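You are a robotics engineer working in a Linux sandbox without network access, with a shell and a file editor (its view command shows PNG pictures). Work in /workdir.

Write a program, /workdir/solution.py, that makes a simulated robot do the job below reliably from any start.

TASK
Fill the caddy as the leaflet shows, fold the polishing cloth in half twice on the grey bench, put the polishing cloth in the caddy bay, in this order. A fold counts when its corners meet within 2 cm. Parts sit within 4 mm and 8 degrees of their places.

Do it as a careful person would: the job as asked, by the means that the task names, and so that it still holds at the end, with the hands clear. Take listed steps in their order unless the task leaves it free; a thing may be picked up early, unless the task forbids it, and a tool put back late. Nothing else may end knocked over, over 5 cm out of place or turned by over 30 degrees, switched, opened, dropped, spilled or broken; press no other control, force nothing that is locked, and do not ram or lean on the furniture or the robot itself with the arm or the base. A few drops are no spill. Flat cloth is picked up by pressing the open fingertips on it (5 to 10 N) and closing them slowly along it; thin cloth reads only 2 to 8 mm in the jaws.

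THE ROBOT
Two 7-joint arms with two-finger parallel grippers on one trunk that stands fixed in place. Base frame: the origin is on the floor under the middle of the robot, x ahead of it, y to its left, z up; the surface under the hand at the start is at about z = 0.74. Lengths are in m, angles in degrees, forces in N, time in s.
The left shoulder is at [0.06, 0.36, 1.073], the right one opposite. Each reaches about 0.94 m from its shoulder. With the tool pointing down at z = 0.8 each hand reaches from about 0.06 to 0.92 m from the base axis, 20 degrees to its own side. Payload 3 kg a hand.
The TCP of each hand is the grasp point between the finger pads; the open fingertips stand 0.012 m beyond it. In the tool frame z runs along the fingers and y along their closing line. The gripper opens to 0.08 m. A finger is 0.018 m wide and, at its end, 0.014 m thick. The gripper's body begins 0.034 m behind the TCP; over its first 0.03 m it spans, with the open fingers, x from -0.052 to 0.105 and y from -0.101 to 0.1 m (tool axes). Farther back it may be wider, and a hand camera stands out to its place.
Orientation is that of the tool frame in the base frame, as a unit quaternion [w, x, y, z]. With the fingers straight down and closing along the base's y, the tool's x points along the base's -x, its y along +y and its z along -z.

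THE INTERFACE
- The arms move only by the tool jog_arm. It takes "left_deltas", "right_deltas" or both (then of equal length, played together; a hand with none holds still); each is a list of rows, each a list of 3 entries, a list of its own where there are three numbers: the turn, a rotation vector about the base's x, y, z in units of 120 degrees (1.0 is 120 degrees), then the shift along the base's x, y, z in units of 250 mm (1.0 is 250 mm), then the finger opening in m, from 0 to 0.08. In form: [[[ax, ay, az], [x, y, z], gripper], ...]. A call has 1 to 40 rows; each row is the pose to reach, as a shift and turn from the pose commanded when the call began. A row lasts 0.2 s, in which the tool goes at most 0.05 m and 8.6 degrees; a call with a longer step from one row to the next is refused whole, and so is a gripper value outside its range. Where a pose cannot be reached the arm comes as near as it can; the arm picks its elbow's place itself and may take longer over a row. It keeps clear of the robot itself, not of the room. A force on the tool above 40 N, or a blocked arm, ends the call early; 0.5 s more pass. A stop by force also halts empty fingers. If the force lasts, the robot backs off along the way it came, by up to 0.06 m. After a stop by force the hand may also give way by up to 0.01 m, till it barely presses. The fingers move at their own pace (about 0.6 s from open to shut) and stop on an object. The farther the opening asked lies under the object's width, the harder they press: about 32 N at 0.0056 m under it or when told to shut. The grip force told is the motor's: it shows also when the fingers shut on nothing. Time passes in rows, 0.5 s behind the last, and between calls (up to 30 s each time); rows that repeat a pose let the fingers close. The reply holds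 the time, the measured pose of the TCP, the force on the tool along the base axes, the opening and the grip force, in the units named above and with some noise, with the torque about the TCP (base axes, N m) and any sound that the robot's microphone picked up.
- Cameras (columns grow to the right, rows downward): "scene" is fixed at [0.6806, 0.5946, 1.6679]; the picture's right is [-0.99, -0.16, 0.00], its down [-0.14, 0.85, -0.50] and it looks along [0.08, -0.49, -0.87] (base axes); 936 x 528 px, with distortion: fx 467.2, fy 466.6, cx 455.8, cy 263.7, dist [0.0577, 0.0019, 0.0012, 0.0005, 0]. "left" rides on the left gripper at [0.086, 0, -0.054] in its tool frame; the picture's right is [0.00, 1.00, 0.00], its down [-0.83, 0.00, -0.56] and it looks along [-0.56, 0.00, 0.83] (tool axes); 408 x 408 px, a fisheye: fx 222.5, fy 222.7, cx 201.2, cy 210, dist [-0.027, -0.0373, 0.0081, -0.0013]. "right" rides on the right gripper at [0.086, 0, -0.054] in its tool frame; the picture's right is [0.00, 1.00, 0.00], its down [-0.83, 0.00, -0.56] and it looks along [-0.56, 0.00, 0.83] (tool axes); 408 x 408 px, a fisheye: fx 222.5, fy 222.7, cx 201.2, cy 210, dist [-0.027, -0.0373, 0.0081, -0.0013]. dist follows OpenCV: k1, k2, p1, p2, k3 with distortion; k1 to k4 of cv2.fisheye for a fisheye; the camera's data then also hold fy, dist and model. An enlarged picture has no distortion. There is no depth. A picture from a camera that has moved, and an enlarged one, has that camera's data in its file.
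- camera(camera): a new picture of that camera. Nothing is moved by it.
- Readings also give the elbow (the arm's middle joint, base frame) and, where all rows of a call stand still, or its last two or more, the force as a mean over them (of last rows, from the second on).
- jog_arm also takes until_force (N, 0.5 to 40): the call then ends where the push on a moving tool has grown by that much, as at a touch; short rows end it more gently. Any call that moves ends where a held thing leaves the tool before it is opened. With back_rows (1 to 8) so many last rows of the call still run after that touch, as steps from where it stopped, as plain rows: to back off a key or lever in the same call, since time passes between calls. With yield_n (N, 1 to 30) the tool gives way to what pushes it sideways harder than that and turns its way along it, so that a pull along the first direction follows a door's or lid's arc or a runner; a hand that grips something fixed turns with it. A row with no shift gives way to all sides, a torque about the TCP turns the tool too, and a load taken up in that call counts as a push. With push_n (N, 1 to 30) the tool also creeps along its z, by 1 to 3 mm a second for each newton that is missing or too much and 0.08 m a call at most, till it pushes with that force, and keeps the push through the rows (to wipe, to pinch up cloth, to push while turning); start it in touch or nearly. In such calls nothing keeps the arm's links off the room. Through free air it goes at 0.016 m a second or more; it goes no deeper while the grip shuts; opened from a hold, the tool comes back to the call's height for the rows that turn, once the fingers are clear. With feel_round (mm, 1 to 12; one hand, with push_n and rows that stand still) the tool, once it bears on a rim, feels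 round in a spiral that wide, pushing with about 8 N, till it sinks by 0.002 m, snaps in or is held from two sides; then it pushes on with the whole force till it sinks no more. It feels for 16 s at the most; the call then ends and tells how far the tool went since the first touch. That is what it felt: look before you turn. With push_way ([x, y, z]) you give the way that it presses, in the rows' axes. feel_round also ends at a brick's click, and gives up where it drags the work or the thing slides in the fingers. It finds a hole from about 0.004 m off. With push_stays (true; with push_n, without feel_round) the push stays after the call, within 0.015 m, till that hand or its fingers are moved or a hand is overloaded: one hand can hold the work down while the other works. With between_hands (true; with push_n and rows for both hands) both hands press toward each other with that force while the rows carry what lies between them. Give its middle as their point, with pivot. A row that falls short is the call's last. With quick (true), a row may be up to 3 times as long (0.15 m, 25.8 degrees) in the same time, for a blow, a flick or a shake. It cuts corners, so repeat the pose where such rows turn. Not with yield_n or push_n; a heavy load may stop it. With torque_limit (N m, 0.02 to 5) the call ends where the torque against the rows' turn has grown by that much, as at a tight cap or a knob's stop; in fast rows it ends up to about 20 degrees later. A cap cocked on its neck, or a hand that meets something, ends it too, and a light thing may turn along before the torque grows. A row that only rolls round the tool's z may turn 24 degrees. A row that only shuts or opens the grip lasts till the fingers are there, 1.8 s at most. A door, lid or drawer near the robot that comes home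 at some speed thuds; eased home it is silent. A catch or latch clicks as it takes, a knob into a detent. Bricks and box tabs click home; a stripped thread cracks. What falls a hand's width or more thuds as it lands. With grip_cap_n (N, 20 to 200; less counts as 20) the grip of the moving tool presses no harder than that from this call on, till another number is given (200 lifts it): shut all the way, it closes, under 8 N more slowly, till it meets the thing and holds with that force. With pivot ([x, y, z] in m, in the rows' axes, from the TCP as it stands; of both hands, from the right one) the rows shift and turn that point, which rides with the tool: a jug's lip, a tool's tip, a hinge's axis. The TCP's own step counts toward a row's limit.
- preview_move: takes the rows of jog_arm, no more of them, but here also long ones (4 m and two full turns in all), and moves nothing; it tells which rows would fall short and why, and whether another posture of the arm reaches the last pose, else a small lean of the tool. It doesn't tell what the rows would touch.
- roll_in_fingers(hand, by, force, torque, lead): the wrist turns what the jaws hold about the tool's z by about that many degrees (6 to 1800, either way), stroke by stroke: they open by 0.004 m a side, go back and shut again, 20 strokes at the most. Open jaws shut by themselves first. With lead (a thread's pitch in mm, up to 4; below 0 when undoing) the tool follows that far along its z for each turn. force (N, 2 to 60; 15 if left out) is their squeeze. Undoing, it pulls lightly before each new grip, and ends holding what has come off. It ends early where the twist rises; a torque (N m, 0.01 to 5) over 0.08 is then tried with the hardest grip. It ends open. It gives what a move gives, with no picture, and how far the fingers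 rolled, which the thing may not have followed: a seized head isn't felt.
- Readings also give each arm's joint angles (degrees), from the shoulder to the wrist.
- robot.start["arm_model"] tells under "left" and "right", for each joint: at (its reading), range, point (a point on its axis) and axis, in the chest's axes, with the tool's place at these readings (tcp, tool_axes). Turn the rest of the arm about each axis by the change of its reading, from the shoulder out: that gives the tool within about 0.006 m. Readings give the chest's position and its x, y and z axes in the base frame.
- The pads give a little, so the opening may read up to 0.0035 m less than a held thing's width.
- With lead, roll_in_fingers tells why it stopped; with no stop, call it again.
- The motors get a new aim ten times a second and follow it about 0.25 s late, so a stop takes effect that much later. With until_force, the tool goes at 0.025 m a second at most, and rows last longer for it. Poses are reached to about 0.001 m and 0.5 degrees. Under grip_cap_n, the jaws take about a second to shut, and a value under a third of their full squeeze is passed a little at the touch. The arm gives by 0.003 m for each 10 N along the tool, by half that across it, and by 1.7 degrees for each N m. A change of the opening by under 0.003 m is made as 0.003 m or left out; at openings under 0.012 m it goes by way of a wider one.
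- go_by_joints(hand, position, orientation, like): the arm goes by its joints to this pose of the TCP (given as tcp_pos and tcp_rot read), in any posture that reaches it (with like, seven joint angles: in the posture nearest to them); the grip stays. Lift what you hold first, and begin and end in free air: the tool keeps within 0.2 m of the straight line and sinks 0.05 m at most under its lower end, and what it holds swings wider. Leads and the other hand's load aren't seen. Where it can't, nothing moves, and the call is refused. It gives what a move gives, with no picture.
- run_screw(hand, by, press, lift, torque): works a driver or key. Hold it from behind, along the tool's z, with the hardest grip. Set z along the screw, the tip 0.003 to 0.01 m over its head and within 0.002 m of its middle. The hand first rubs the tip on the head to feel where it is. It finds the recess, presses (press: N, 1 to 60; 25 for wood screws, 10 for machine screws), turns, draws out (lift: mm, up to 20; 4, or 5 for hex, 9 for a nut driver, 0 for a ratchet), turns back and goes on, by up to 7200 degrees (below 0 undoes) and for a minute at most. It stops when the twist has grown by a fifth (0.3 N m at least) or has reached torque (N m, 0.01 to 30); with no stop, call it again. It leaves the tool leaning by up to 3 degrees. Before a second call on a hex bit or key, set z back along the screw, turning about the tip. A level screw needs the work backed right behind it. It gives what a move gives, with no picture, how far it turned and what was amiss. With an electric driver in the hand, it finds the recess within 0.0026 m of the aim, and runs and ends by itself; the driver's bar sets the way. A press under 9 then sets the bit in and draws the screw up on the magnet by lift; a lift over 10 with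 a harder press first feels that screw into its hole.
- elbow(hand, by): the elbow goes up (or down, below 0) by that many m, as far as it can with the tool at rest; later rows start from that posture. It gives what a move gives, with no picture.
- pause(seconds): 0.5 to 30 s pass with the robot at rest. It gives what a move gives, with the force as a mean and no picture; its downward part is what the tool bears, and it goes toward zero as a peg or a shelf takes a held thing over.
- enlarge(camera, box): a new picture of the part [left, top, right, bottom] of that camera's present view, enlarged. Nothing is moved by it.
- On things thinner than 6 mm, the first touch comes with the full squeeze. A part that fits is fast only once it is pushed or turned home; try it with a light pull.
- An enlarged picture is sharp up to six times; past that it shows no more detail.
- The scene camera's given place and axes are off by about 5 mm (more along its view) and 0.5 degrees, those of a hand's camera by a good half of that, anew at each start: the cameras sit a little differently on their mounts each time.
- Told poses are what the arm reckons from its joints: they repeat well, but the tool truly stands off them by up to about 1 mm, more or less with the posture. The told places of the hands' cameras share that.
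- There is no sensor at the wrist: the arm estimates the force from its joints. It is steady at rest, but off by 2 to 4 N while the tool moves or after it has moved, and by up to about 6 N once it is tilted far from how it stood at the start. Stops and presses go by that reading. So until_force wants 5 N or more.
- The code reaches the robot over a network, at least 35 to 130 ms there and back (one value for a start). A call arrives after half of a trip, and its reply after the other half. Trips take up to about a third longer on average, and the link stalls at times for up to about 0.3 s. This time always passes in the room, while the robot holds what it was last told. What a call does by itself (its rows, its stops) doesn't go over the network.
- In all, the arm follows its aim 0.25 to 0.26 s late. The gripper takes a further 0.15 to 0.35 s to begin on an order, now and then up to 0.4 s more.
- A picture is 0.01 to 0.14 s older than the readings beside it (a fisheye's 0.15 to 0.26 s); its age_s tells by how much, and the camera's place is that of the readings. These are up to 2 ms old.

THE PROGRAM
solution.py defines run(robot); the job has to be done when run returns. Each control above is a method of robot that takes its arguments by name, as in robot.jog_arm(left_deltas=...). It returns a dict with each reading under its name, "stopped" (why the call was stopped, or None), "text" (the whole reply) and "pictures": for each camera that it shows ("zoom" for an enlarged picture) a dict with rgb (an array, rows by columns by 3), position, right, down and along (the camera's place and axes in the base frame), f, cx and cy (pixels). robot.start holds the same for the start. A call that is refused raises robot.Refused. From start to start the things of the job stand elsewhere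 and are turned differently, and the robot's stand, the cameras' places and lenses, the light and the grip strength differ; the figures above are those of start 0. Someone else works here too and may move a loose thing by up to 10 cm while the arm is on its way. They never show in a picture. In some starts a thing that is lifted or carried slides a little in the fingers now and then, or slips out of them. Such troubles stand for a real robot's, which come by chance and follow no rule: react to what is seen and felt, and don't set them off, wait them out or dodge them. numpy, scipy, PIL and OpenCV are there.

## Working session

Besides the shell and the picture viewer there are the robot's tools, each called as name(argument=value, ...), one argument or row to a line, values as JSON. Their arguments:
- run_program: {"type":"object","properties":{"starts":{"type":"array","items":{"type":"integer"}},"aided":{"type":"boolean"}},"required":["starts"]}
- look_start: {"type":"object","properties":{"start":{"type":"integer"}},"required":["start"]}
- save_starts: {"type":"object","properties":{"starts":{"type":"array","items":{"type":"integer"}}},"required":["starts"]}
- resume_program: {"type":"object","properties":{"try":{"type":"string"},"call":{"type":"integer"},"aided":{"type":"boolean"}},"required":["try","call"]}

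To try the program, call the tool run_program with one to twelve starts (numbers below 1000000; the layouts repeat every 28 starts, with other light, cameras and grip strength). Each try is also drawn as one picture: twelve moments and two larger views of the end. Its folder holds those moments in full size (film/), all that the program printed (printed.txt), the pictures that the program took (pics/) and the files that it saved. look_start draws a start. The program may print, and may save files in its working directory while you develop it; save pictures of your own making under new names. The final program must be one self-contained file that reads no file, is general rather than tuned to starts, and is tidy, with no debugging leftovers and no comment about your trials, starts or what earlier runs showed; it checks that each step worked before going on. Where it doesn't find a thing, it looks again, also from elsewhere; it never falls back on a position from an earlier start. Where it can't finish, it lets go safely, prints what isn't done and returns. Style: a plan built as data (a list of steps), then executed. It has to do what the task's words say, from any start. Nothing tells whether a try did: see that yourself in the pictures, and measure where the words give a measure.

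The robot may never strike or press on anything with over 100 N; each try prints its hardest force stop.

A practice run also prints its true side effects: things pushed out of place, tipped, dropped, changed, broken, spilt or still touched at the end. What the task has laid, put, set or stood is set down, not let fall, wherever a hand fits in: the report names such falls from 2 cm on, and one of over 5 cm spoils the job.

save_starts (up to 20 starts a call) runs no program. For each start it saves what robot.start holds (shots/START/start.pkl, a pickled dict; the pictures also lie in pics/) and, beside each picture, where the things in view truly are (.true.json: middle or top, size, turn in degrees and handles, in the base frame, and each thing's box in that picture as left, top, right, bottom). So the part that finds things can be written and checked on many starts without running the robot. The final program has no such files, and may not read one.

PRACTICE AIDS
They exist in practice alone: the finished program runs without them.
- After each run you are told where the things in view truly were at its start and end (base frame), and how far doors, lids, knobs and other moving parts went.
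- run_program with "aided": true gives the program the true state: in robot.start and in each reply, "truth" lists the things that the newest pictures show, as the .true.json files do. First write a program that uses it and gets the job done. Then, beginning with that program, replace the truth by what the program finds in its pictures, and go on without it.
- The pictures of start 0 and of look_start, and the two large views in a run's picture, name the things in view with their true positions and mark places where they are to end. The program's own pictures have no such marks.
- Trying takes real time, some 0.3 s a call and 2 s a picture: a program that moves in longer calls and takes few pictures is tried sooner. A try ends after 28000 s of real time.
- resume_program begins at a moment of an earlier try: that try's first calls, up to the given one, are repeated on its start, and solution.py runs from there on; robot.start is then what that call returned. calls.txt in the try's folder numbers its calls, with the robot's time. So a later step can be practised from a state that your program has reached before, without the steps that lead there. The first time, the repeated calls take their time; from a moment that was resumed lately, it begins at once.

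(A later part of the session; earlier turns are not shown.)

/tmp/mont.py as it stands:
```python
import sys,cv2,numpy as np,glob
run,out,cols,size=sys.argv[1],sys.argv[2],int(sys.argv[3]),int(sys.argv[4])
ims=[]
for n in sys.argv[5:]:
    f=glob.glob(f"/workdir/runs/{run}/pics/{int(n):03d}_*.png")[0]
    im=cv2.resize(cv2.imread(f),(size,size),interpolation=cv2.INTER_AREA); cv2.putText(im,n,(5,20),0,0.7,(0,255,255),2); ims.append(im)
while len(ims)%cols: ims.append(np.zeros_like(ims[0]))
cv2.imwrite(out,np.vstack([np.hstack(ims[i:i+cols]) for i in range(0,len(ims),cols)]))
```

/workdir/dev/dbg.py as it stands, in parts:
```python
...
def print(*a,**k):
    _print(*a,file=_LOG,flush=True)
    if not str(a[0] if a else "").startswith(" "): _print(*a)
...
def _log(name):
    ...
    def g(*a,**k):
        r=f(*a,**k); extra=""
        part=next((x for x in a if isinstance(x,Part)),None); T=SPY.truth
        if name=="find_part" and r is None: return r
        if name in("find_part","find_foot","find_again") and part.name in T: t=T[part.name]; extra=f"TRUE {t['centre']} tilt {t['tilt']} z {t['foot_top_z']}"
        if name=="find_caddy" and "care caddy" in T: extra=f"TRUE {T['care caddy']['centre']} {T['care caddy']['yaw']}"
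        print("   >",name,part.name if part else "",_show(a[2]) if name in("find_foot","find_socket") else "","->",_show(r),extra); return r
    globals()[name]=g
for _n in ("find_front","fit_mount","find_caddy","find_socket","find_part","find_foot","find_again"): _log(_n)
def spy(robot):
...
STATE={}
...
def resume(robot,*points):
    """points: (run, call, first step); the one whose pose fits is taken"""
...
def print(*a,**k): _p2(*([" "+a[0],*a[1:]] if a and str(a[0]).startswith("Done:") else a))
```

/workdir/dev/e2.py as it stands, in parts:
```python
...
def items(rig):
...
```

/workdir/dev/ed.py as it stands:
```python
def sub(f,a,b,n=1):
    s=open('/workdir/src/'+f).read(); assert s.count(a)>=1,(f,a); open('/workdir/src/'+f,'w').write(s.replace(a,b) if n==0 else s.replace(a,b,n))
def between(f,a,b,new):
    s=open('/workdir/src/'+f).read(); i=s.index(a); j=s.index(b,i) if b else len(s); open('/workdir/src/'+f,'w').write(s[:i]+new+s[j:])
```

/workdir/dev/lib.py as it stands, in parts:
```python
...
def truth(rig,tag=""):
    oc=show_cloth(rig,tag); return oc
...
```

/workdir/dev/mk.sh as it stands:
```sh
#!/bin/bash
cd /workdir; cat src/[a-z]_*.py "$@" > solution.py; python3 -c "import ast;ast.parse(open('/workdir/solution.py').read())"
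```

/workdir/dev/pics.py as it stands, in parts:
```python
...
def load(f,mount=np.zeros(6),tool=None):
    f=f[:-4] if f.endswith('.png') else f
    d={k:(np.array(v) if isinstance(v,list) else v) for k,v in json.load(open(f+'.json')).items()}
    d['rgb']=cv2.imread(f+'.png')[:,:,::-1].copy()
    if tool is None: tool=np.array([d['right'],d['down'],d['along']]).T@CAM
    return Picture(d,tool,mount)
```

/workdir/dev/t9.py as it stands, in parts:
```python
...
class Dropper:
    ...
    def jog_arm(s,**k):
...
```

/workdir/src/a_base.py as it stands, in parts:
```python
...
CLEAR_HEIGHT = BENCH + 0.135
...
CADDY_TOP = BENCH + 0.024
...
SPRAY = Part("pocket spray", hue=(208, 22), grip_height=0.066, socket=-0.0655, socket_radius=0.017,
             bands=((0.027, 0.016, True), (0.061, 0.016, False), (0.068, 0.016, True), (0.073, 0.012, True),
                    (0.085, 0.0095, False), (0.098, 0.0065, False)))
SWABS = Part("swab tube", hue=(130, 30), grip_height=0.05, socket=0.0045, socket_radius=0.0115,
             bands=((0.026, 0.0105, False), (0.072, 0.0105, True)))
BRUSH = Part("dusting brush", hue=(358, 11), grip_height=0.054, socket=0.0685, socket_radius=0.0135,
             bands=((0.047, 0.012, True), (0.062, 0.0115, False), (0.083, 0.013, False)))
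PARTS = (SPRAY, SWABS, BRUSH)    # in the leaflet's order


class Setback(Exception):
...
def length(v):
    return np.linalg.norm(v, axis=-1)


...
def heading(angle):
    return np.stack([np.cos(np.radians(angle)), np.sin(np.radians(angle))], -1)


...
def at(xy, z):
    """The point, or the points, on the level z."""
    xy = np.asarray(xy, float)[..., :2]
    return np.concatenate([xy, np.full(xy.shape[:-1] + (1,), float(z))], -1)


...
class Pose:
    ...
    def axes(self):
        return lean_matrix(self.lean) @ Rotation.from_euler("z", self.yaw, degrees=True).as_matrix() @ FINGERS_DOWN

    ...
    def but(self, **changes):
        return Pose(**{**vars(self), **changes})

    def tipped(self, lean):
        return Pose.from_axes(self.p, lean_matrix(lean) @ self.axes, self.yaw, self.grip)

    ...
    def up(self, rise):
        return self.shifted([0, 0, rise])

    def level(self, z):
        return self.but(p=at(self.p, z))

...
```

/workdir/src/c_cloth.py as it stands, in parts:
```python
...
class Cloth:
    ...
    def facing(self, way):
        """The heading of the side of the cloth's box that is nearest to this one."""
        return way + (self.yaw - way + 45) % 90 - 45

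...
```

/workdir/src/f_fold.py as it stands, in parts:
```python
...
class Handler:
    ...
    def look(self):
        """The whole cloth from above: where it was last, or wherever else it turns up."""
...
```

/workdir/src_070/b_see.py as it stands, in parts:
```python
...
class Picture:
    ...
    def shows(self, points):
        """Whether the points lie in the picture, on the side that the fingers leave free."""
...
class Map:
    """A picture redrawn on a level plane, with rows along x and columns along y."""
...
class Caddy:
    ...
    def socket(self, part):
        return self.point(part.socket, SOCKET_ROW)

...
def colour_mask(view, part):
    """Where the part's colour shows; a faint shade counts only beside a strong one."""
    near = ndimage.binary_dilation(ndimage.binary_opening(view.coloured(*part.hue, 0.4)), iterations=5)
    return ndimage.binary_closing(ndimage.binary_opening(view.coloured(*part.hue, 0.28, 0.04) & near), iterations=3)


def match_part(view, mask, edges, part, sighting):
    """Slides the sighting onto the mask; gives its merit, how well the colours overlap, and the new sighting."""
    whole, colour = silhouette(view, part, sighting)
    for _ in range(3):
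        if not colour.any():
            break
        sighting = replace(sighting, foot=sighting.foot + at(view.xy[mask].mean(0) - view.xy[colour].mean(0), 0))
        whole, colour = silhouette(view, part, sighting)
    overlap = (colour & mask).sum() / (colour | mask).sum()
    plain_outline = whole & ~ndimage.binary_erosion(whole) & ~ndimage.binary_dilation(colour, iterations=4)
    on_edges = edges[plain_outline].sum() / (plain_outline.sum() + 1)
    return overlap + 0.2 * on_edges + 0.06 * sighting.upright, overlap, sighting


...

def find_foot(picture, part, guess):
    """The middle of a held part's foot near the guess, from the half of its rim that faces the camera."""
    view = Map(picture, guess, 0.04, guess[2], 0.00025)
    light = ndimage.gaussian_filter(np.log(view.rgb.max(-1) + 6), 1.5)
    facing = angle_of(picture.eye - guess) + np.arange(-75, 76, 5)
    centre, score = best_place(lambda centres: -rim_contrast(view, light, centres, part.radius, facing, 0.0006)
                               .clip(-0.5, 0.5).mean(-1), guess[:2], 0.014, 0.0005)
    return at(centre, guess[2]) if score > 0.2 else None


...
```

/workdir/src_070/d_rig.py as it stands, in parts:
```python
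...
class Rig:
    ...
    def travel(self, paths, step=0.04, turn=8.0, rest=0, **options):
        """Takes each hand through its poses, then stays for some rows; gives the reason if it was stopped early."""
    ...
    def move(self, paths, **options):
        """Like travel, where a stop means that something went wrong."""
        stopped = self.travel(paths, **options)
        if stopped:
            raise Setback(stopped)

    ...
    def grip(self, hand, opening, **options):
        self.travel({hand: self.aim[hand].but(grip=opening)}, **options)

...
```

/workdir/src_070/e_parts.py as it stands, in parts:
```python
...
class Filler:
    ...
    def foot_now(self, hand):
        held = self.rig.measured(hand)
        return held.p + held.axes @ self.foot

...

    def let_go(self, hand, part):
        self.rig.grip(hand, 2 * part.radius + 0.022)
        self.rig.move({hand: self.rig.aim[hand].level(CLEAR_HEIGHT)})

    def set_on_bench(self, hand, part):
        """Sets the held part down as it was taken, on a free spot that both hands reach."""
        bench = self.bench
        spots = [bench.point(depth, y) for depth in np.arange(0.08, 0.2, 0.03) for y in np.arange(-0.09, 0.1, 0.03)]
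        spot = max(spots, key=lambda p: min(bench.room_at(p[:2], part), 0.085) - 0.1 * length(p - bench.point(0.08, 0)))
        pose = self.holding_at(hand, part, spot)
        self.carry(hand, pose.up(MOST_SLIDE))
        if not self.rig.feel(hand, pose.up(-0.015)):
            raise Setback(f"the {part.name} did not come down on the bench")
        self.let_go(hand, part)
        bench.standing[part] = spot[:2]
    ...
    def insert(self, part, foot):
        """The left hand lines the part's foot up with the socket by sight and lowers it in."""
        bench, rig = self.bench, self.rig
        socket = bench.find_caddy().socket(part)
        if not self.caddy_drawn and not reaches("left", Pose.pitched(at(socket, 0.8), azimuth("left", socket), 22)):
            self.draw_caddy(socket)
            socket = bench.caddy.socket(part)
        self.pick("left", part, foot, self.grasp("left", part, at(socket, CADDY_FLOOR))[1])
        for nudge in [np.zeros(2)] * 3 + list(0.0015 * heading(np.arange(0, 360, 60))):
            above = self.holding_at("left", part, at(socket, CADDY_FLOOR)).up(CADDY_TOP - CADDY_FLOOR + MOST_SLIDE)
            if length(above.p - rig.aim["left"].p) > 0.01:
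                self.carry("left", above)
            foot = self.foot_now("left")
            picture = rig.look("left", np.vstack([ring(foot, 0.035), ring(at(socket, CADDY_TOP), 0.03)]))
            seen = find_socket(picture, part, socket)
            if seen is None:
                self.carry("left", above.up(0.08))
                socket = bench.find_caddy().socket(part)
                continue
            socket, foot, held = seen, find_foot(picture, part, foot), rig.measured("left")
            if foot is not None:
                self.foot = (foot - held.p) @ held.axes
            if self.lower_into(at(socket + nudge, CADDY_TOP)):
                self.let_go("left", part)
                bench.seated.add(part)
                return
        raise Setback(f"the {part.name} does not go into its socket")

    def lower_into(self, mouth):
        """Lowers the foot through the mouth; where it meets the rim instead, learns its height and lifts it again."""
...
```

View /tmp/m.png

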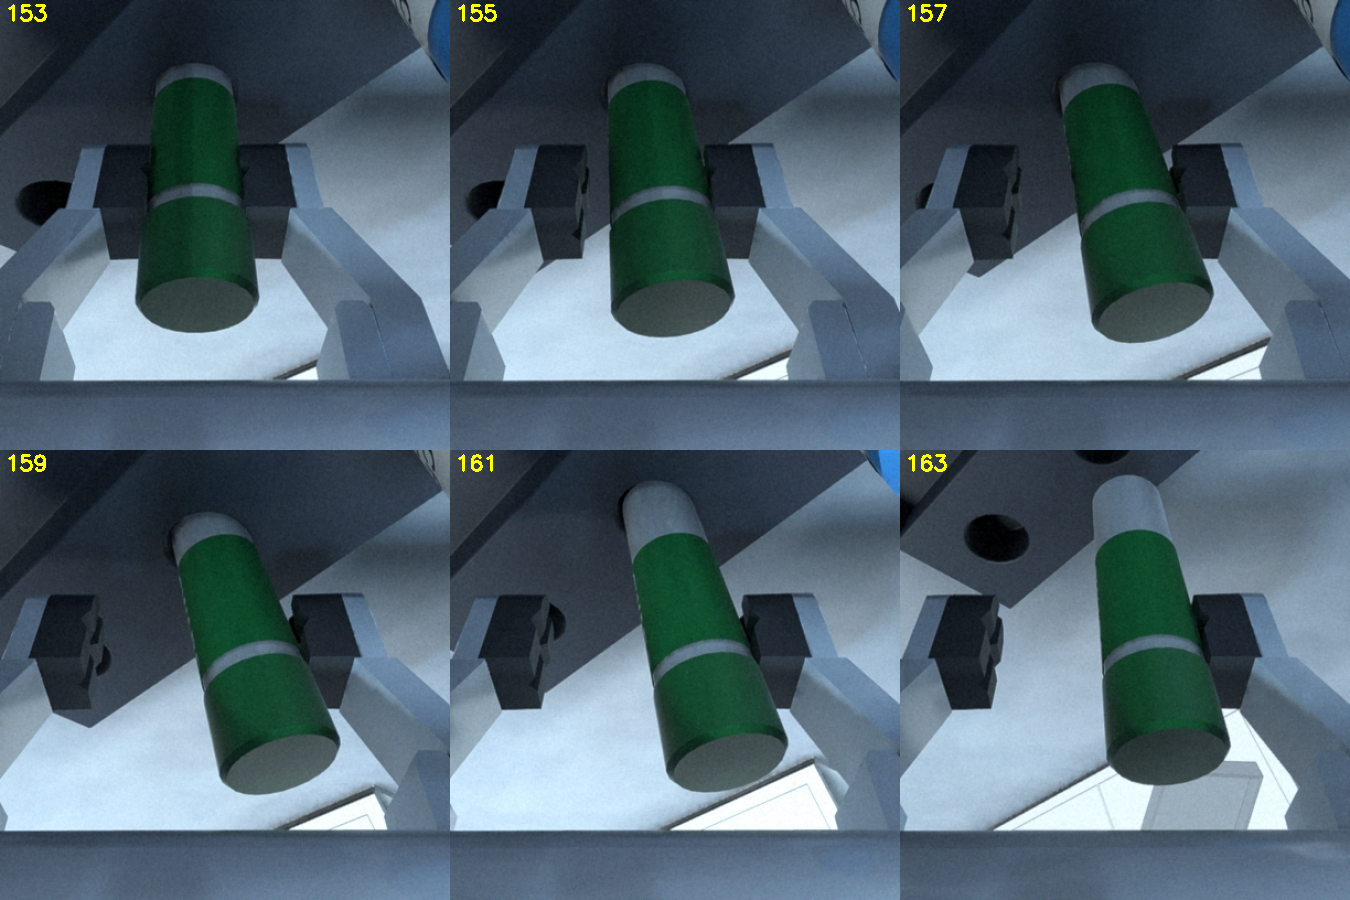

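```bash
cd /workdir; cat > solution.py <<'P'
import numpy as np
LAST=[{}]
def run(robot):
    def show(tag):
        r=robot.camera(camera="left"); t={x["name"]:x for x in r.get("truth") or []}
        print(tag,LAST[0].get("left_tcp_pos"),LAST[0].get("left_force"),LAST[0].get("left_grip_width"),LAST[0].get("stopped"),[(k,t[k]["centre"],t[k]["tilt"]) for k in ("swab tube","care caddy") if k in t])
    def row(dz,g,n=1,**k): LAST[0]=robot.jog_arm(left_deltas=[[[0,0,0],[0,0,dz/0.25*(i+1)/n],g] for i in range(n)],**k)
    row(0,0.028); show("open")
    row(-0.003,0.028); show("down 3")
    row(-0.003,0.028); show("down 6")
    row(-0.003,0.028); show("down 9")
    row(0,0.043); show("open")
    row(0.04,0.043); show("up")
P
```

```text
(no output)
```

resume_program(
  try="071_start1020",
  call=123,
  aided=true,
)

```text
start 1020: the program ran to its end; ended at 209 s after 12 calls; force stops 0; side effects: cc swabs is still touched; picture: runs/074_start1020/film.png
truly, at the start (base frame, m): care caddy middle [0.586, 0.401, 0.752], turned -89.0 degrees; pocket spray middle [0.588, -0.225, 0.789], turned -90.0 degrees; swab tube middle [0.684, -0.216, 0.776], turned -70.0 degrees; dusting brush middle [0.479, -0.218, 0.781], turned -70.0 degrees; polishing cloth middle [0.591, 0.036, 0.755], its own corners [[0.623, 0.102, 0.746], [0.56, 0.059, 0.741], [0.549, -0.083, 0.741], [0.695, 0.063, 0.741]], 25% lying open; grey bench top [0.788, 0.125, 0.74], turned -90.0 degrees; caddy bay top [0.558, 0.401, 0.744], turned -89.0 degrees; care caddy leaflet middle [0.989, 0.118, 0.873], turned -87.0 degrees
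truly, at the end (base frame, m): care caddy middle [0.59, 0.403, 0.752], turned -88.0 degrees; pocket spray middle [0.685, 0.473, 0.793], turned -1.0 degrees; swab tube middle [0.691, 0.407, 0.811], turned -41.0 degrees; dusting brush middle [0.479, -0.218, 0.781], turned -70.0 degrees; polishing cloth middle [0.591, 0.036, 0.755], its own corners [[0.623, 0.102, 0.746], [0.56, 0.059, 0.741], [0.549, -0.083, 0.741], [0.695, 0.063, 0.741]], 25% lying open; grey bench top [0.788, 0.125, 0.74], turned -90.0 degrees; caddy bay top [0.562, 0.403, 0.744], turned -88.0 degrees; care caddy leaflet middle [0.989, 0.118, 0.873], turned -87.0 degrees
open [0.6843, 0.3979, 0.796] [-1.0, -1.1, 0.5] 0.0278 None [('swab tube', [0.686, 0.401, 0.781], 6), ('care caddy', [0.586, 0.401, 0.752], 0)]
down 3 [0.6852, 0.3982, 0.7953] [0.1, -0.8, 4.6] 0.0282 None [('swab tube', [0.686, 0.401, 0.781], 7), ('care caddy', [0.586, 0.401, 0.752], 0)]
down 6 [0.6859, 0.3984, 0.7951] [0.5, -0.7, 8.8] 0.0282 None [('swab tube', [0.687, 0.401, 0.781], 8), ('care caddy', [0.586, 0.401, 0.752], 0)]
down 9 [0.6868, 0.3987, 0.7947] [0.0, -0.8, 13.7] 0.0282 None [('swab tube', [0.687, 0.402, 0.781], 9), ('care caddy', [0.586, 0.401, 0.752], 0)]
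open [0.6862, 0.3982, 0.7946] [-0.8, -3.8, 0.3] 0.0426 None [('swab tube', [0.691, 0.405, 0.781], 11), ('care caddy', [0.59, 0.403, 0.752], 0)]
up [0.6836, 0.3984, 0.826] [0.4, -0.4, 0.7] 0.0429 None [('swab tube', [0.691, 0.407, 0.811], 3), ('care caddy', [0.59, 0.403, 0.752], 0)]
```

```bash
cd /workdir; python3 /tmp/mont.py 071_start1020 /tmp/m.png 4 400 162 166 170 179; cat > solution.py <<'P'
import numpy as np
from scipy.spatial.transform import Rotation as R
LAST=[{}]
def run(robot):
    def show(tag):
        r=robot.camera(camera="left"); t={x["name"]:x for x in r.get("truth") or []}
        print(tag,LAST[0].get("left_tcp_pos"),LAST[0].get("left_force"),LAST[0].get("left_grip_width"),LAST[0].get("stopped"),[(k,t[k]["centre"],t[k]["tilt"],t[k]["yaw"]) for k in ("swab tube","care caddy") if k in t])
    A=R.from_quat(np.roll(robot.start["left_tcp_rot"],-1)).as_matrix()
    def row(g,d=(0,0,0),rot=(0,0,0),n=1,**k): LAST[0]=robot.jog_arm(left_deltas=[[(A@np.array(rot)/120*(i+1)/n).tolist(),(A@np.array(d)/0.25*(i+1)/n).tolist(),g] for i in range(n)],**k)
    row(0.027); show("open")
    row(0,grip_cap_n=20); row(0.027); show("reclosed soft, open")
    row(0.027,rot=(0,0,30),n=4); show("rolled")
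    row(0.027,rot=(0,0,-30),n=4); show("rolled back")
    row(0.027,rot=(0,20,0),n=4); show("pitched")
    row(0.027,rot=(0,-20,0),n=4); show("pitched back")
    row(0.027,d=(0.012,0,0),n=2); show("x")
    row(0.027,d=(-0.012,0,0),n=2); show("x back")
    row(0.08); show("wide")
    row(0.08,d=(0,0,-0.04)); show("up")
P
```

```text
(no output)
```

resume_program(
  try="071_start1020",
  call=123,
  aided=true,
)

```text
start 1020: the program ran to its end; ended at 216 s after 21 calls; force stops 0; side effects: none; picture: runs/075_start1020/film.png
truly, at the start (base frame, m): care caddy middle [0.586, 0.401, 0.752], turned -89.0 degrees; pocket spray middle [0.588, -0.225, 0.789], turned -90.0 degrees; swab tube middle [0.684, -0.216, 0.776], turned -70.0 degrees; dusting brush middle [0.479, -0.218, 0.781], turned -70.0 degrees; polishing cloth middle [0.591, 0.036, 0.755], its own corners [[0.623, 0.102, 0.746], [0.56, 0.059, 0.741], [0.549, -0.083, 0.741], [0.695, 0.063, 0.741]], 25% lying open; grey bench top [0.788, 0.125, 0.74], turned -90.0 degrees; caddy bay top [0.558, 0.401, 0.744], turned -89.0 degrees; care caddy leaflet middle [0.989, 0.118, 0.873], turned -87.0 degrees
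truly, at the end (base frame, m): care caddy middle [0.585, 0.403, 0.752], turned -89.0 degrees; pocket spray middle [0.68, 0.472, 0.793], turned -2.0 degrees; swab tube middle [0.683, 0.402, 0.78], turned -41.0 degrees; dusting brush middle [0.479, -0.218, 0.781], turned -70.0 degrees; polishing cloth middle [0.591, 0.036, 0.755], its own corners [[0.623, 0.102, 0.746], [0.56, 0.059, 0.741], [0.549, -0.083, 0.741], [0.695, 0.063, 0.741]], 25% lying open; grey bench top [0.788, 0.125, 0.74], turned -90.0 degrees; caddy bay top [0.557, 0.402, 0.744], turned -89.0 degrees; care caddy leaflet middle [0.989, 0.118, 0.873], turned -87.0 degrees
open [0.6843, 0.3979, 0.796] [-1.0, -1.1, 0.5] 0.0269 None [('swab tube', [0.685, 0.401, 0.781], 5, -42.0), ('care caddy', [0.586, 0.401, 0.752], 0, -89.0)]
reclosed soft, open [0.6845, 0.398, 0.796] [-0.5, -0.8, 0.4] 0.0275 None [('swab tube', [0.686, 0.401, 0.781], 6, -42.0), ('care caddy', [0.586, 0.401, 0.752], 0, -89.0)]
rolled [0.6842, 0.398, 0.7959] [-0.6, -0.9, 1.7] 0.0275 None [('swab tube', [0.687, 0.401, 0.781], 6, -71.0), ('care caddy', [0.586, 0.401, 0.752], 0, -89.0)]
rolled back [0.6842, 0.3984, 0.796] [0.2, -0.5, 1.1] 0.0275 None [('swab tube', [0.686, 0.401, 0.781], 5, -41.0), ('care caddy', [0.586, 0.401, 0.752], 0, -89.0)]
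pitched [0.6843, 0.3983, 0.7958] [-0.2, -1.2, 0.5] 0.0275 None [('swab tube', [0.683, 0.402, 0.78], 0, -41.0), ('care caddy', [0.585, 0.403, 0.752], 0, -89.0)]
pitched back [0.6837, 0.3982, 0.7964] [0.8, -1.2, 0.5] 0.0275 None [('swab tube', [0.683, 0.402, 0.78], 0, -41.0), ('care caddy', [0.585, 0.403, 0.752], 0, -89.0)]
x [0.6758, 0.4067, 0.7959] [-0.9, -2.1, 0.3] 0.0275 None [('swab tube', [0.683, 0.402, 0.78], 0, -41.0), ('care caddy', [0.585, 0.403, 0.752], 0, -89.0)]
x back [0.684, 0.3979, 0.796] [0.2, -0.4, 1.1] 0.0275 None [('swab tube', [0.683, 0.402, 0.78], 0, -41.0), ('care caddy', [0.585, 0.403, 0.752], 0, -89.0)]
wide [0.6841, 0.3979, 0.7961] [0.4, -0.5, 1.2] 0.08 None [('swab tube', [0.683, 0.402, 0.78], 0, -41.0), ('care caddy', [0.585, 0.403, 0.752], 0, -89.0)]
up [0.6836, 0.3987, 0.8355] [0.3, -0.8, 0.0] 0.08 None [('swab tube', [0.683, 0.402, 0.78], 0, -41.0), ('care caddy', [0.585, 0.403, 0.752], 0, -89.0)]
```

View /tmp/m.png

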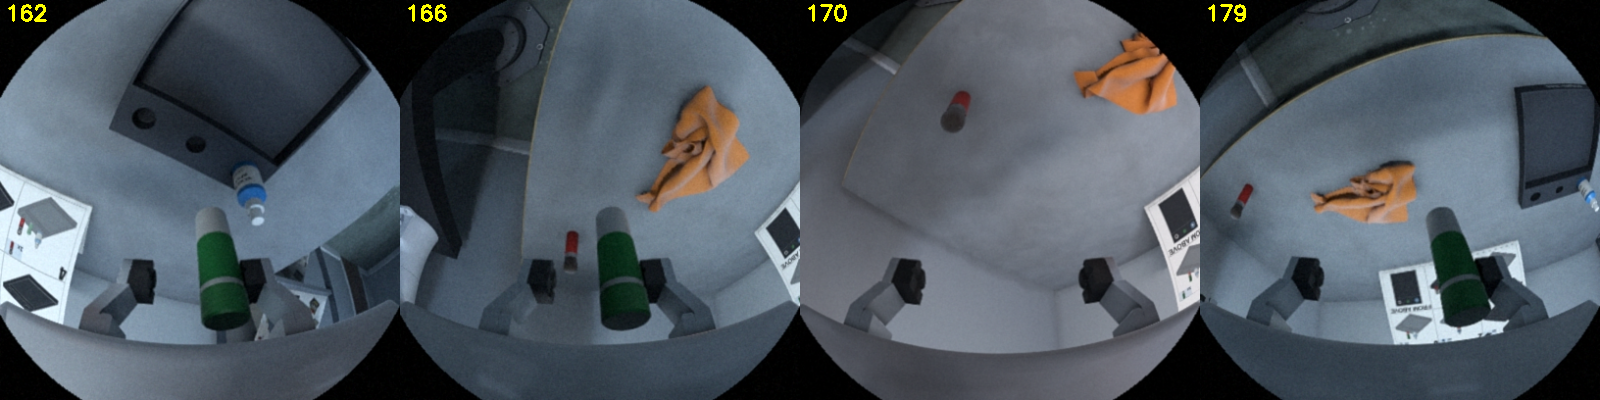

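```bash
cd /workdir; cat > /tmp/bias.py <<'P'
import re,glob,numpy as np,collections
S={"pocket spray":-0.0655,"swab tube":0.0045,"dusting brush":0.0685}
res=collections.defaultdict(list)
for f in sorted(glob.glob('/workdir/runs/0[4-7]*/log.txt')):
    L=open(f).read().split('\n'); cad=None; seen=set()
    for i,l in enumerate(L):
        m=re.search(r'find_caddy.*TRUE \[(.*?)\] (\S+)',l)
        if m: cad=(np.array(eval(m[1]))[:2],float(m[2]))
        m=re.search(r'find_socket (\w+ \w+) .*-> \[(.*?)\]',l)
        if m and cad:
            n=re.search(r'find_foot .*-> \[(.*?)\] TRUE \[(.*?)\] tilt (\d+) z \[(.*?)\]',L[i+1])
            if not n or int(n[3])>0 or m[1] in seen: continue
            seen.add(m[1])
            so=np.array(eval(m[2])); fo=np.array(eval(n[1])); tr=np.array(eval(n[2])); z=eval(n[4])[0]
            # end position of the part = true socket
            res[m[1]].append((f.split('/')[-2],so,fo,tr,z,cad,i))
import json
for k,v in res.items():
    out=[]
    for run,so,fo,tr,z,cad,i in v:
        h=lambda a:np.array([np.cos(np.radians(a)),np.sin(np.radians(a))])
        ts=cad[0]+h(cad[1])*S[k]+h(cad[1]+90)*0.098
        # camera position from the zoom json nearest
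        best=None
        for j in glob.glob(f'/workdir/runs/{run}/pics/*_zoom.json'):
            d=json.load(open(j)); p=np.array(d['position'])
            if p[2]<0.95:
                e=abs(np.linalg.norm(p[:2]-fo[:2])-0.086)+abs(p[2]-fo[2]-0.11)
                c=np.array(d['along']); t=(fo-p); e=np.linalg.norm(np.cross(c,t))
                if best is None or e<best[0]: best=(e,p)
        if best is None: continue
        u=fo[:2]-best[1][:2]; u/=np.linalg.norm(u); w=np.array([-u[1],u[0]])
        ef=fo[:2]-tr[:2]; es=so-ts
        out.append([ef@u,ef@w,es@u,es@w,(ef-es)@u,(ef-es)@w,fo[2]-z])
    out=np.array(out)*1000
    print(k,len(out),'foot(u,w) socket(u,w) diff(u,w) dz'); print(' median',np.median(out,0).round(2),'\n std',out.std(0).round(2))
P
python3 /tmp/bias.py; cat dev/e2.py | head -60
```

```text
pocket spray 84 foot(u,w) socket(u,w) diff(u,w) dz
 median [ 1.83  0.82  0.38  0.97  1.42 -0.07  0.1 ] 
 std [1.29 0.61 0.71 0.74 1.32 0.73 2.16]
dusting brush 66 foot(u,w) socket(u,w) diff(u,w) dz
 median [2.46 1.11 1.19 0.91 1.19 0.14 0.2 ] 
 std [1.37 1.64 0.86 0.93 1.58 1.63 1.57]
swab tube 59 foot(u,w) socket(u,w) diff(u,w) dz
 median [ 2.73  0.71  0.82  1.01  1.81 -0.19  0.  ] 
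 std [0.74 0.5  0.93 0.69 0.97 0.6  0.61]

ITEMS=[("pocket spray",0.066,-0.066),("swab tube",0.064,0.0037),("dusting brush",0.056,0.0677)]
def items(rig):
    T={t["name"]:t for t in rig.robot.start["truth"]}
    front=T["grey bench"]["top"][0]-0.4
    cad=T["care caddy"]; psi=cad["yaw"]
    rig.move(left=Pose([0.45,0.35,0.95]),right=Pose([0.5,-0.3,0.95]))
    for name,h,u in ITEMS:
        p=T[name]["centre"]; relay=np.array([front+0.07,0.0])
        g=Pose(at(p,Z0+h),0,grip=0.06)
        rig.move(right=[g.up(0.1)]); rig.look("right")
        rig.move(right=[g,g])
        rig.move(right=g.but(grip=0.0)); g=g.but(grip=0.0)
        rig.look("right")
        s=g.but(p=at(relay,Z0+h))
        rig.move(right=[g.up(0.1),s.up(0.1),s.up(0.005)])
        rig.move(right=s.up(-0.004),until_force=6,step=0.002)
        rig.move(right=rig.pose["right"].but(grip=0.06))
        rig.move(right=[rig.pose["right"].up(0.08),Pose([0.45,-0.3,0.92])])
        hole=np.array(cad["centre"][:2])+heading(psi)*u+heading(psi+90)*0.0988
        yaw=wrap(psi+180+55)-55
        g=Pose(at(relay,Z0+h),-45,grip=0.06)
        rig.move(left=[g.up(0.1)]); rig.look("left")
        rig.move(left=[g,g]); g=g.but(grip=0.0); rig.move(left=g)
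        s=Pose(at(hole,Z0+h+0.004),yaw,grip=0)
        rig.move(left=[g.up(0.11),s.up(0.11),s.up(0.026)]); rig.look("left"); print(rig.thing(name),hole)
        ok=rig.move(left=s.up(-0.003),until_force=6,step=0.003)
        if rig.pose["left"].p[2]>s.p[2]+0.008:
            rig.play({"left":[rig.pose["left"]]*3},push_n=8,feel_round=4)
            rig.move(left=rig.pose["left"].but(p=at(rig.pose["left"].p,s.p[2]-0.003)),until_force=6,step=0.003)
        rig.move(left=rig.pose["left"].but(grip=0.05))
        rig.move(left=[rig.pose["left"].up(0.1),Pose([0.45,0.35,0.95])])
def run(robot):
    rig=Rig(robot); items(rig); rig.look("scene")
```

```bash
cd /workdir; cat dev/ed.py; python3 - <<'P'
import sys; sys.path.insert(0,'dev')
from ed import *
sub('b_see.py','''def find_foot(picture, part, guess):''','''def find_foot(picture, part, guess):''')
sub('b_see.py','''    return at(centre, guess[2]) if score > 0.2 else None
''','''    return at(centre + FOOT_ROUNDING * heading(facing.mean()), guess[2]) if score > 0.2 else None


def off_middle(picture, part, pose):
    """How far to one side of the middle between the open fingers the part's colour shows."""
    view = Map(picture, pose.p, 0.03, pose.p[2], 0.001)
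    mask = colour_mask(view, part)
    return abs((view.xy[mask].mean(0) - pose.p[:2]) @ pose.axes[:2, 1]) if mask.sum() > 100 else 0.0
''')
sub('a_base.py','''PARTS = (SPRAY, SWABS, BRUSH)    # in the leaflet's order
''','''PARTS = (SPRAY, SWABS, BRUSH)    # in the leaflet's order
FOOT_ROUNDING = 0.0015           # by which the edge of a part's foot shows within its wall
''')
sub('e_parts.py','''    def let_go(self, hand, part):
        self.rig.grip(hand, 2 * part.radius + 0.022)
        self.rig.move({hand: self.rig.aim[hand].level(CLEAR_HEIGHT)})
''','''    def let_go(self, hand, part):
        """Opens the fingers and lifts them; a part that clings to one of them is first rocked off it."""
        rig = self.rig
        pose = rig.aim[hand].but(grip=2 * part.radius + 0.022)
        rig.grip(hand, pose.grip)
        for angle in (12, 20):
            if off_middle(rig.look(hand), part, pose) < 0.006:
                break
            loose = pose.but(grip=2 * part.radius + 0.007)
            rig.grip(hand, loose.grip)
            rig.move({hand: [loose.tipped(heading(pose.yaw) * by) for by in (angle, -angle, 0)]}, turn=5)
            rig.move({hand: pose}, rest=2)
        rig.move({hand: pose.level(CLEAR_HEIGHT)})
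''')
sub('e_parts.py','''        for nudge in [np.zeros(2)] * 3 + list(0.0015 * heading(np.arange(0, 360, 60))):
''','''        for nudge, way in [(0, 0)] * 2 + [(0.0014, way) for way in (0, 180, 60, 240, 120, 300, 0)]:
''')
sub('e_parts.py','''self.lower_into(at(socket + nudge, CADDY_TOP))''','''self.lower_into(at(socket + nudge * heading(held.yaw + way), CADDY_TOP))''')
sub('e_parts.py','''            for _ in range(3):
                miss = start - self.foot_now("left")
                if length(miss[:2]) > 0.0003 or abs(miss[2]) > 0.002:''','''            for _ in range(2):
                miss = start - self.foot_now("left")
                if length(miss[:2]) > 0.0005 or abs(miss[2]) > 0.002:''')
P
sed -i 's/"find_foot","find_again"): _log/"find_foot","find_again","off_middle"): _log/; s/if name in("find_part","find_foot","find_again") and/if name in("find_part","find_foot","find_again","off_middle") and/' dev/dbg.py
cat > dev/t14.py <<'P'
def run(robot):
    rig,plan,_=resume(robot,("071_start1020",107,0)); f=STATE["Filler"]; b=STATE["Bench"]
    rig.aim["left"]=rig.aim["left"].but(grip=0)
    rig.move({"left":rig.aim["left"].up(0.1)})
    f.foot=np.array([0,0,0.052]); f.pitch=0
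    f.set_on_bench("left",SWABS); rig.look("left"); print(SPY.truth["swab tube"])
P
cat > dev/t15.py <<'P'
def run(robot):
    rig,plan,_=resume(robot,("071_start1020",107,0)); f=STATE["Filler"]; b=STATE["Bench"]
    rig.aim["left"]=rig.aim["left"].but(grip=0)
    f.let_go("left",SWABS); rig.look("left"); print(SPY.truth["swab tube"])
P
dev/mk.sh dev/dbg.py dev/t15.py
```

```text
def sub(f,a,b,n=1):
    s=open('/workdir/src/'+f).read(); assert s.count(a)>=1,(f,a); open('/workdir/src/'+f,'w').write(s.replace(a,b) if n==0 else s.replace(a,b,n))
def between(f,a,b,new):
    s=open('/workdir/src/'+f).read(); i=s.index(a); j=s.index(b,i) if b else len(s); open('/workdir/src/'+f,'w').write(s[:i]+new+s[j:])
```

resume_program(
  try="071_start1020",
  call=123,
  aided=true,
)

```text
start 1020: the program ran to its end; ended at 210 s after 8 calls; force stops 0; side effects: none; picture: runs/076_start1020/film.png
truly, at the start (base frame, m): care caddy middle [0.586, 0.401, 0.752], turned -89.0 degrees; pocket spray middle [0.588, -0.225, 0.789], turned -90.0 degrees; swab tube middle [0.684, -0.216, 0.776], turned -70.0 degrees; dusting brush middle [0.479, -0.218, 0.781], turned -70.0 degrees; polishing cloth middle [0.591, 0.036, 0.755], its own corners [[0.623, 0.102, 0.746], [0.56, 0.059, 0.741], [0.549, -0.083, 0.741], [0.695, 0.063, 0.741]], 25% lying open; grey bench top [0.788, 0.125, 0.74], turned -90.0 degrees; caddy bay top [0.558, 0.401, 0.744], turned -89.0 degrees; care caddy leaflet middle [0.989, 0.118, 0.873], turned -87.0 degrees
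truly, at the end (base frame, m): care caddy middle [0.588, 0.403, 0.752], turned -89.0 degrees; pocket spray middle [0.683, 0.472, 0.793], turned -1.0 degrees; swab tube middle [0.685, 0.4, 0.78], turned -36.0 degrees; dusting brush middle [0.479, -0.218, 0.781], turned -70.0 degrees; polishing cloth middle [0.591, 0.036, 0.755], its own corners [[0.623, 0.102, 0.746], [0.56, 0.059, 0.741], [0.549, -0.083, 0.741], [0.695, 0.063, 0.741]], 25% lying open; grey bench top [0.788, 0.125, 0.74], turned -90.0 degrees; caddy bay top [0.56, 0.402, 0.744], turned -89.0 degrees; care caddy leaflet middle [0.989, 0.118, 0.873], turned -87.0 degrees
POSE DIFFERS 0.4543713185265788
{'name': 'swab tube', 'centre': [0.685, 0.4, 0.78], 'size': [0.021, 0.021, 0.072], 'yaw': -36.0, 'tilt': 0, 'foot_top_z': [0.744, 0.816]}
```

```bash
cd /workdir; cut -c1-200 runs/076*/log.txt; dev/mk.sh dev/dbg.py dev/t14.py
```

```text
POSE DIFFERS 0.4543713185265788
  #108 t=203.1 real=3 n=1  l [0.6839, 0.3975, 0.7957] F[-2.6, -1.7, 0.7] w0.0426 ey0.37 q3 -3 
  #109 camera {'camera': 'left'}
   > off_middle swab tube  -> 0.0099 TRUE [0.689, 0.405, 0.782] tilt 11 z [0.744, 0.819]
  #110 t=204.3 real=7 n=1  l [0.6842, 0.3981, 0.796] F[-0.1, 0.5, 1.0] w0.0278 ey0.37 q3 -3 
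  #111 t=207.1 real=13 n=11  l [0.6841, 0.3985, 0.7958] F[1.1, -1.1, 0.6] w0.0278 ey0.37 q3 -3 
  #112 t=208.6 real=16 n=3  l [0.6842, 0.3983, 0.796] F[1.5, -1.1, 0.8] w0.0426 ey0.37 q3 -3 
  #113 camera {'camera': 'left'}
   > off_middle swab tube  -> 0.0014 TRUE [0.685, 0.4, 0.78] tilt 0 z [0.744, 0.816]
  #114 t=209.7 real=19 n=2  l [0.6839, 0.3985, 0.8743] F[-0.6, -0.7, 0.9] w0.0426 ey0.37 q3 -4 
  #115 camera {'camera': 'left'}
{'name': 'swab tube', 'centre': [0.685, 0.4, 0.78], 'size': [0.021, 0.021, 0.072], 'yaw': -36.0, 'tilt': 0, 'foot_top_z': [0.744, 0.816]}
```

resume_program(
  try="071_start1020",
  call=123,
  aided=true,
)

```text
start 1020: the program ran to its end; ended at 225 s after 15 calls; force stops 0; side effects: cc swabs is still touched; picture: runs/077_start1020/film.png
truly, at the start (base frame, m): care caddy middle [0.586, 0.401, 0.752], turned -89.0 degrees; pocket spray middle [0.588, -0.225, 0.789], turned -90.0 degrees; swab tube middle [0.684, -0.216, 0.776], turned -70.0 degrees; dusting brush middle [0.479, -0.218, 0.781], turned -70.0 degrees; polishing cloth middle [0.591, 0.036, 0.755], its own corners [[0.623, 0.102, 0.746], [0.56, 0.059, 0.741], [0.549, -0.083, 0.741], [0.695, 0.063, 0.741]], 25% lying open; grey bench top [0.788, 0.125, 0.74], turned -90.0 degrees; caddy bay top [0.558, 0.401, 0.744], turned -89.0 degrees; care caddy leaflet middle [0.989, 0.118, 0.873], turned -87.0 degrees
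truly, at the end (base frame, m): care caddy middle [0.585, 0.401, 0.752], turned -89.0 degrees; pocket spray middle [0.682, 0.47, 0.793], turned -2.0 degrees; swab tube middle [0.468, 0.009, 0.86], turned -37.0 degrees; dusting brush middle [0.479, -0.218, 0.781], turned -70.0 degrees; polishing cloth middle [0.591, 0.036, 0.755], its own corners [[0.623, 0.102, 0.746], [0.56, 0.059, 0.741], [0.549, -0.083, 0.741], [0.695, 0.063, 0.741]], 25% lying open; grey bench top [0.788, 0.125, 0.74], turned -90.0 degrees; caddy bay top [0.557, 0.401, 0.744], turned -89.0 degrees
POSE DIFFERS 0.4543713185265788
{'name': 'swab tube', 'centre': [0.468, 0.009, 0.859], 'size': [0.021, 0.021, 0.072], 'yaw': -37.0, 'tilt': 4, 'foot_top_z': [0.823, 0.896]}
```

```bash
cd /workdir; cut -c1-200 runs/077*/log.txt
```

```text
POSE DIFFERS 0.4543713185265788
  #108 t=203.1 real=4 n=3  l [0.684, 0.3979, 0.8955] F[-0.1, 0.5, 0.3] w0.0189 ey0.37 q3 -4 
  #109 t=203.8 real=6 n=1  l [0.6841, 0.3978, 0.9064] F[0.9, -1.0, 0.8] w0.0189 ey0.36 q3 -4 
  #110 t=207.7 real=17 n=16  l [0.4605, 0.0006, 0.8321] F[0.1, -1.3, 1.0] w0.0189 ey0.25 q3 10 
  #111 t=210.3 real=24 n=12 {'until_force': 6} l [0.461, -0.0002, 0.7919] F[-0.4, -1.5, 0.9] w0.0189 ey0.23 q3 8 stopped in row 11 (left hand): the force on the tool changed by as much as was asked; t
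  #112 t=211.5 real=27 n=1  l [0.461, -0.0002, 0.7918] F[-0.4, -1.5, 1.0] w0.0429 ey0.23 q3 8 
  #113 camera {'camera': 'left'}
   > off_middle swab tube  -> 0.0117 TRUE [0.467, 0.008, 0.777] tilt 5 z [0.74, 0.814]
  #114 t=212.8 real=31 n=1  l [0.4606, 0.0003, 0.7917] F[0.3, -0.9, 1.3] w0.0278 ey0.23 q3 8 
  #115 t=215.5 real=37 n=11  l [0.4612, 0.0003, 0.7921] F[0.7, -0.7, 1.3] w0.0278 ey0.23 q3 9 
  #116 t=216.9 real=40 n=3  l [0.461, 0.0002, 0.7921] F[0.5, -0.6, 1.2] w0.0429 ey0.23 q3 9 
  #117 camera {'camera': 'left'}
   > off_middle swab tube  -> 0.0119 TRUE [0.468, 0.009, 0.777] tilt 4 z [0.74, 0.814]
  #118 t=218.1 real=43 n=1  l [0.461, 0.0002, 0.7921] F[0.5, -0.7, 1.1] w0.0278 ey0.23 q3 9 
  #119 t=222.5 real=53 n=19  l [0.4609, 0.0004, 0.7916] F[1.2, -1.7, 0.2] w0.0278 ey0.23 q3 10 
  #120 t=224.0 real=57 n=3  l [0.4608, 0.0003, 0.7916] F[0.7, -2.1, 0.2] w0.0429 ey0.23 q3 10 
  #121 t=225.2 real=60 n=3  l [0.4609, 0.0003, 0.8745] F[0.2, -1.4, 0.4] w0.0429 ey0.26 q3 13 
  #122 camera {'camera': 'left'}
{'name': 'swab tube', 'centre': [0.468, 0.009, 0.859], 'size': [0.021, 0.021, 0.072], 'yaw': -37.0, 'tilt': 4, 'foot_top_z': [0.823, 0.896]}
```

```bash
cd /workdir; python3 - <<'P'
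import sys; sys.path.insert(0,'dev')
from ed import *
between('e_parts.py','    def let_go(self, hand, part):','    def set_on_bench','''    def let_go(self, hand, part):
        """Opens the fingers and lifts them; a standing part that clings to one of them is first rocked off it."""
        rig = self.rig
        pose = rig.aim[hand].but(grip=2 * part.radius + 0.022)
        loose = pose.but(grip=2 * part.radius + 0.007)
        rig.grip(hand, pose.grip)
        for angle, sink in ((12, 0), (15, 0.005), (20, 0.008)):
            if pose.p[2] < BENCH + 0.03 or off_middle(rig.look(hand), part, pose) < 0.006:
                break
            rig.grip(hand, loose.grip)
            rig.travel({hand: [loose.up(-sink).tipped(heading(pose.yaw) * by) for by in (0, angle, -angle, 0)]}, turn=5)
            rig.move({hand: [loose, pose]}, rest=3)
        rig.move({hand: pose.level(CLEAR_HEIGHT)})

''')
P
dev/mk.sh dev/dbg.py dev/t14.py
```

```text
(no output)
```

resume_program(
  try="071_start1020",
  call=123,
  aided=true,
)

```text
start 1020: the program ran to its end; ended at 226 s after 16 calls; force stops 0; side effects: none; picture: runs/078_start1020/film.png
truly, at the start (base frame, m): care caddy middle [0.586, 0.401, 0.752], turned -89.0 degrees; pocket spray middle [0.588, -0.225, 0.789], turned -90.0 degrees; swab tube middle [0.684, -0.216, 0.776], turned -70.0 degrees; dusting brush middle [0.479, -0.218, 0.781], turned -70.0 degrees; polishing cloth middle [0.591, 0.036, 0.755], its own corners [[0.623, 0.102, 0.746], [0.56, 0.059, 0.741], [0.549, -0.083, 0.741], [0.695, 0.063, 0.741]], 25% lying open; grey bench top [0.788, 0.125, 0.74], turned -90.0 degrees; caddy bay top [0.558, 0.401, 0.744], turned -89.0 degrees; care caddy leaflet middle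 [0.989, 0.118, 0.873], turned -87.0 degrees
truly, at the end (base frame, m): care caddy middle [0.586, 0.401, 0.752], turned -89.0 degrees; pocket spray middle [0.682, 0.47, 0.793], turned -2.0 degrees; swab tube middle [0.46, 0.001, 0.776], turned -37.0 degrees; dusting brush middle [0.479, -0.218, 0.781], turned -70.0 degrees; polishing cloth middle [0.591, 0.036, 0.755], its own corners [[0.623, 0.102, 0.746], [0.56, 0.059, 0.741], [0.549, -0.083, 0.741], [0.695, 0.063, 0.741]], 25% lying open; grey bench top [0.788, 0.125, 0.74], turned -90.0 degrees; caddy bay top [0.558, 0.401, 0.744], turned -89.0 degrees
POSE DIFFERS 0.4543713185265788
{'name': 'swab tube', 'centre': [0.46, 0.001, 0.776], 'size': [0.021, 0.021, 0.072], 'yaw': -37.0, 'tilt': 0, 'foot_top_z': [0.74, 0.812]}
```

```bash
cd /workdir; cut -c1-200 runs/078*/log.txt | tail -22
```

```text
POSE DIFFERS 0.4543713185265788
  #108 t=203.1 real=4 n=3  l [0.684, 0.398, 0.8951] F[0.1, 0.2, 0.3] w0.0189 ey0.37 q3 -4 
  #109 t=203.8 real=6 n=1  l [0.684, 0.3979, 0.9064] F[0.8, -0.9, 0.8] w0.0189 ey0.36 q3 -4 
  #110 t=207.6 real=16 n=16  l [0.4607, -0.0001, 0.8323] F[0.3, -0.8, 0.9] w0.0189 ey0.25 q3 10 
  #111 t=210.3 real=23 n=12 {'until_force': 6} l [0.4609, 0.0005, 0.7923] F[-0.4, -1.5, 1.0] w0.0189 ey0.23 q3 8 stopped in row 11 (left hand): the force on the tool changed by as much as was asked; t
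  #112 t=211.5 real=27 n=1  l [0.4609, 0.0005, 0.7922] F[-0.4, -1.3, 0.6] w0.0429 ey0.23 q3 8 
  #113 camera {'camera': 'left'}
   > off_middle swab tube  -> 0.0113 TRUE [0.467, 0.009, 0.777] tilt 5 z [0.74, 0.814]
  #114 t=212.8 real=30 n=1  l [0.4609, 0.0005, 0.7922] F[-0.4, -1.5, 0.7] w0.0278 ey0.23 q3 8 
  #115 t=215.7 real=37 n=12  l [0.4606, 0.0004, 0.7927] F[0.9, -0.8, 1.6] w0.0278 ey0.23 q3 9 
  #116 t=217.7 real=41 n=5  l [0.4606, 0.0005, 0.7926] F[0.8, -0.8, 1.5] w0.0429 ey0.23 q3 9 
  #117 camera {'camera': 'left'}
   > off_middle swab tube  -> 0.0113 TRUE [0.467, 0.009, 0.777] tilt 5 z [0.74, 0.814]
  #118 t=218.9 real=44 n=1  l [0.4606, 0.0005, 0.7926] F[0.8, -0.8, 1.5] w0.0278 ey0.23 q3 9 
  #119 t=222.7 real=51 n=16  l [0.4612, 0.0003, 0.7873] F[1.2, -0.3, 0.2] w0.0278 ey0.23 q3 9 
  #120 t=224.6 real=55 n=5  l [0.4609, 0.0002, 0.7924] F[-0.1, -1.1, 0.3] w0.0429 ey0.23 q3 9 
  #121 camera {'camera': 'left'}
   > off_middle swab tube  -> 0.0002 TRUE [0.46, 0.001, 0.776] tilt 0 z [0.74, 0.812]
  #122 t=225.9 real=58 n=3  l [0.4608, 0.0007, 0.8747] F[0.6, -1.2, 0.0] w0.0429 ey0.26 q3 12 
  #123 camera {'camera': 'left'}
{'name': 'swab tube', 'centre': [0.46, 0.001, 0.776], 'size': [0.021, 0.021, 0.072], 'yaw': -37.0, 'tilt': 0, 'foot_top_z': [0.74, 0.812]}
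```

```bash
cd /workdir; cat dev/t5.py; dev/mk.sh dev/dbg.py dev/t5.py
```

```text
_run=run
def run(robot):
    _run(spy(robot)); robot.camera(camera="scene"); print(_truth()[1][-40:],"calls",SPY.n)
```

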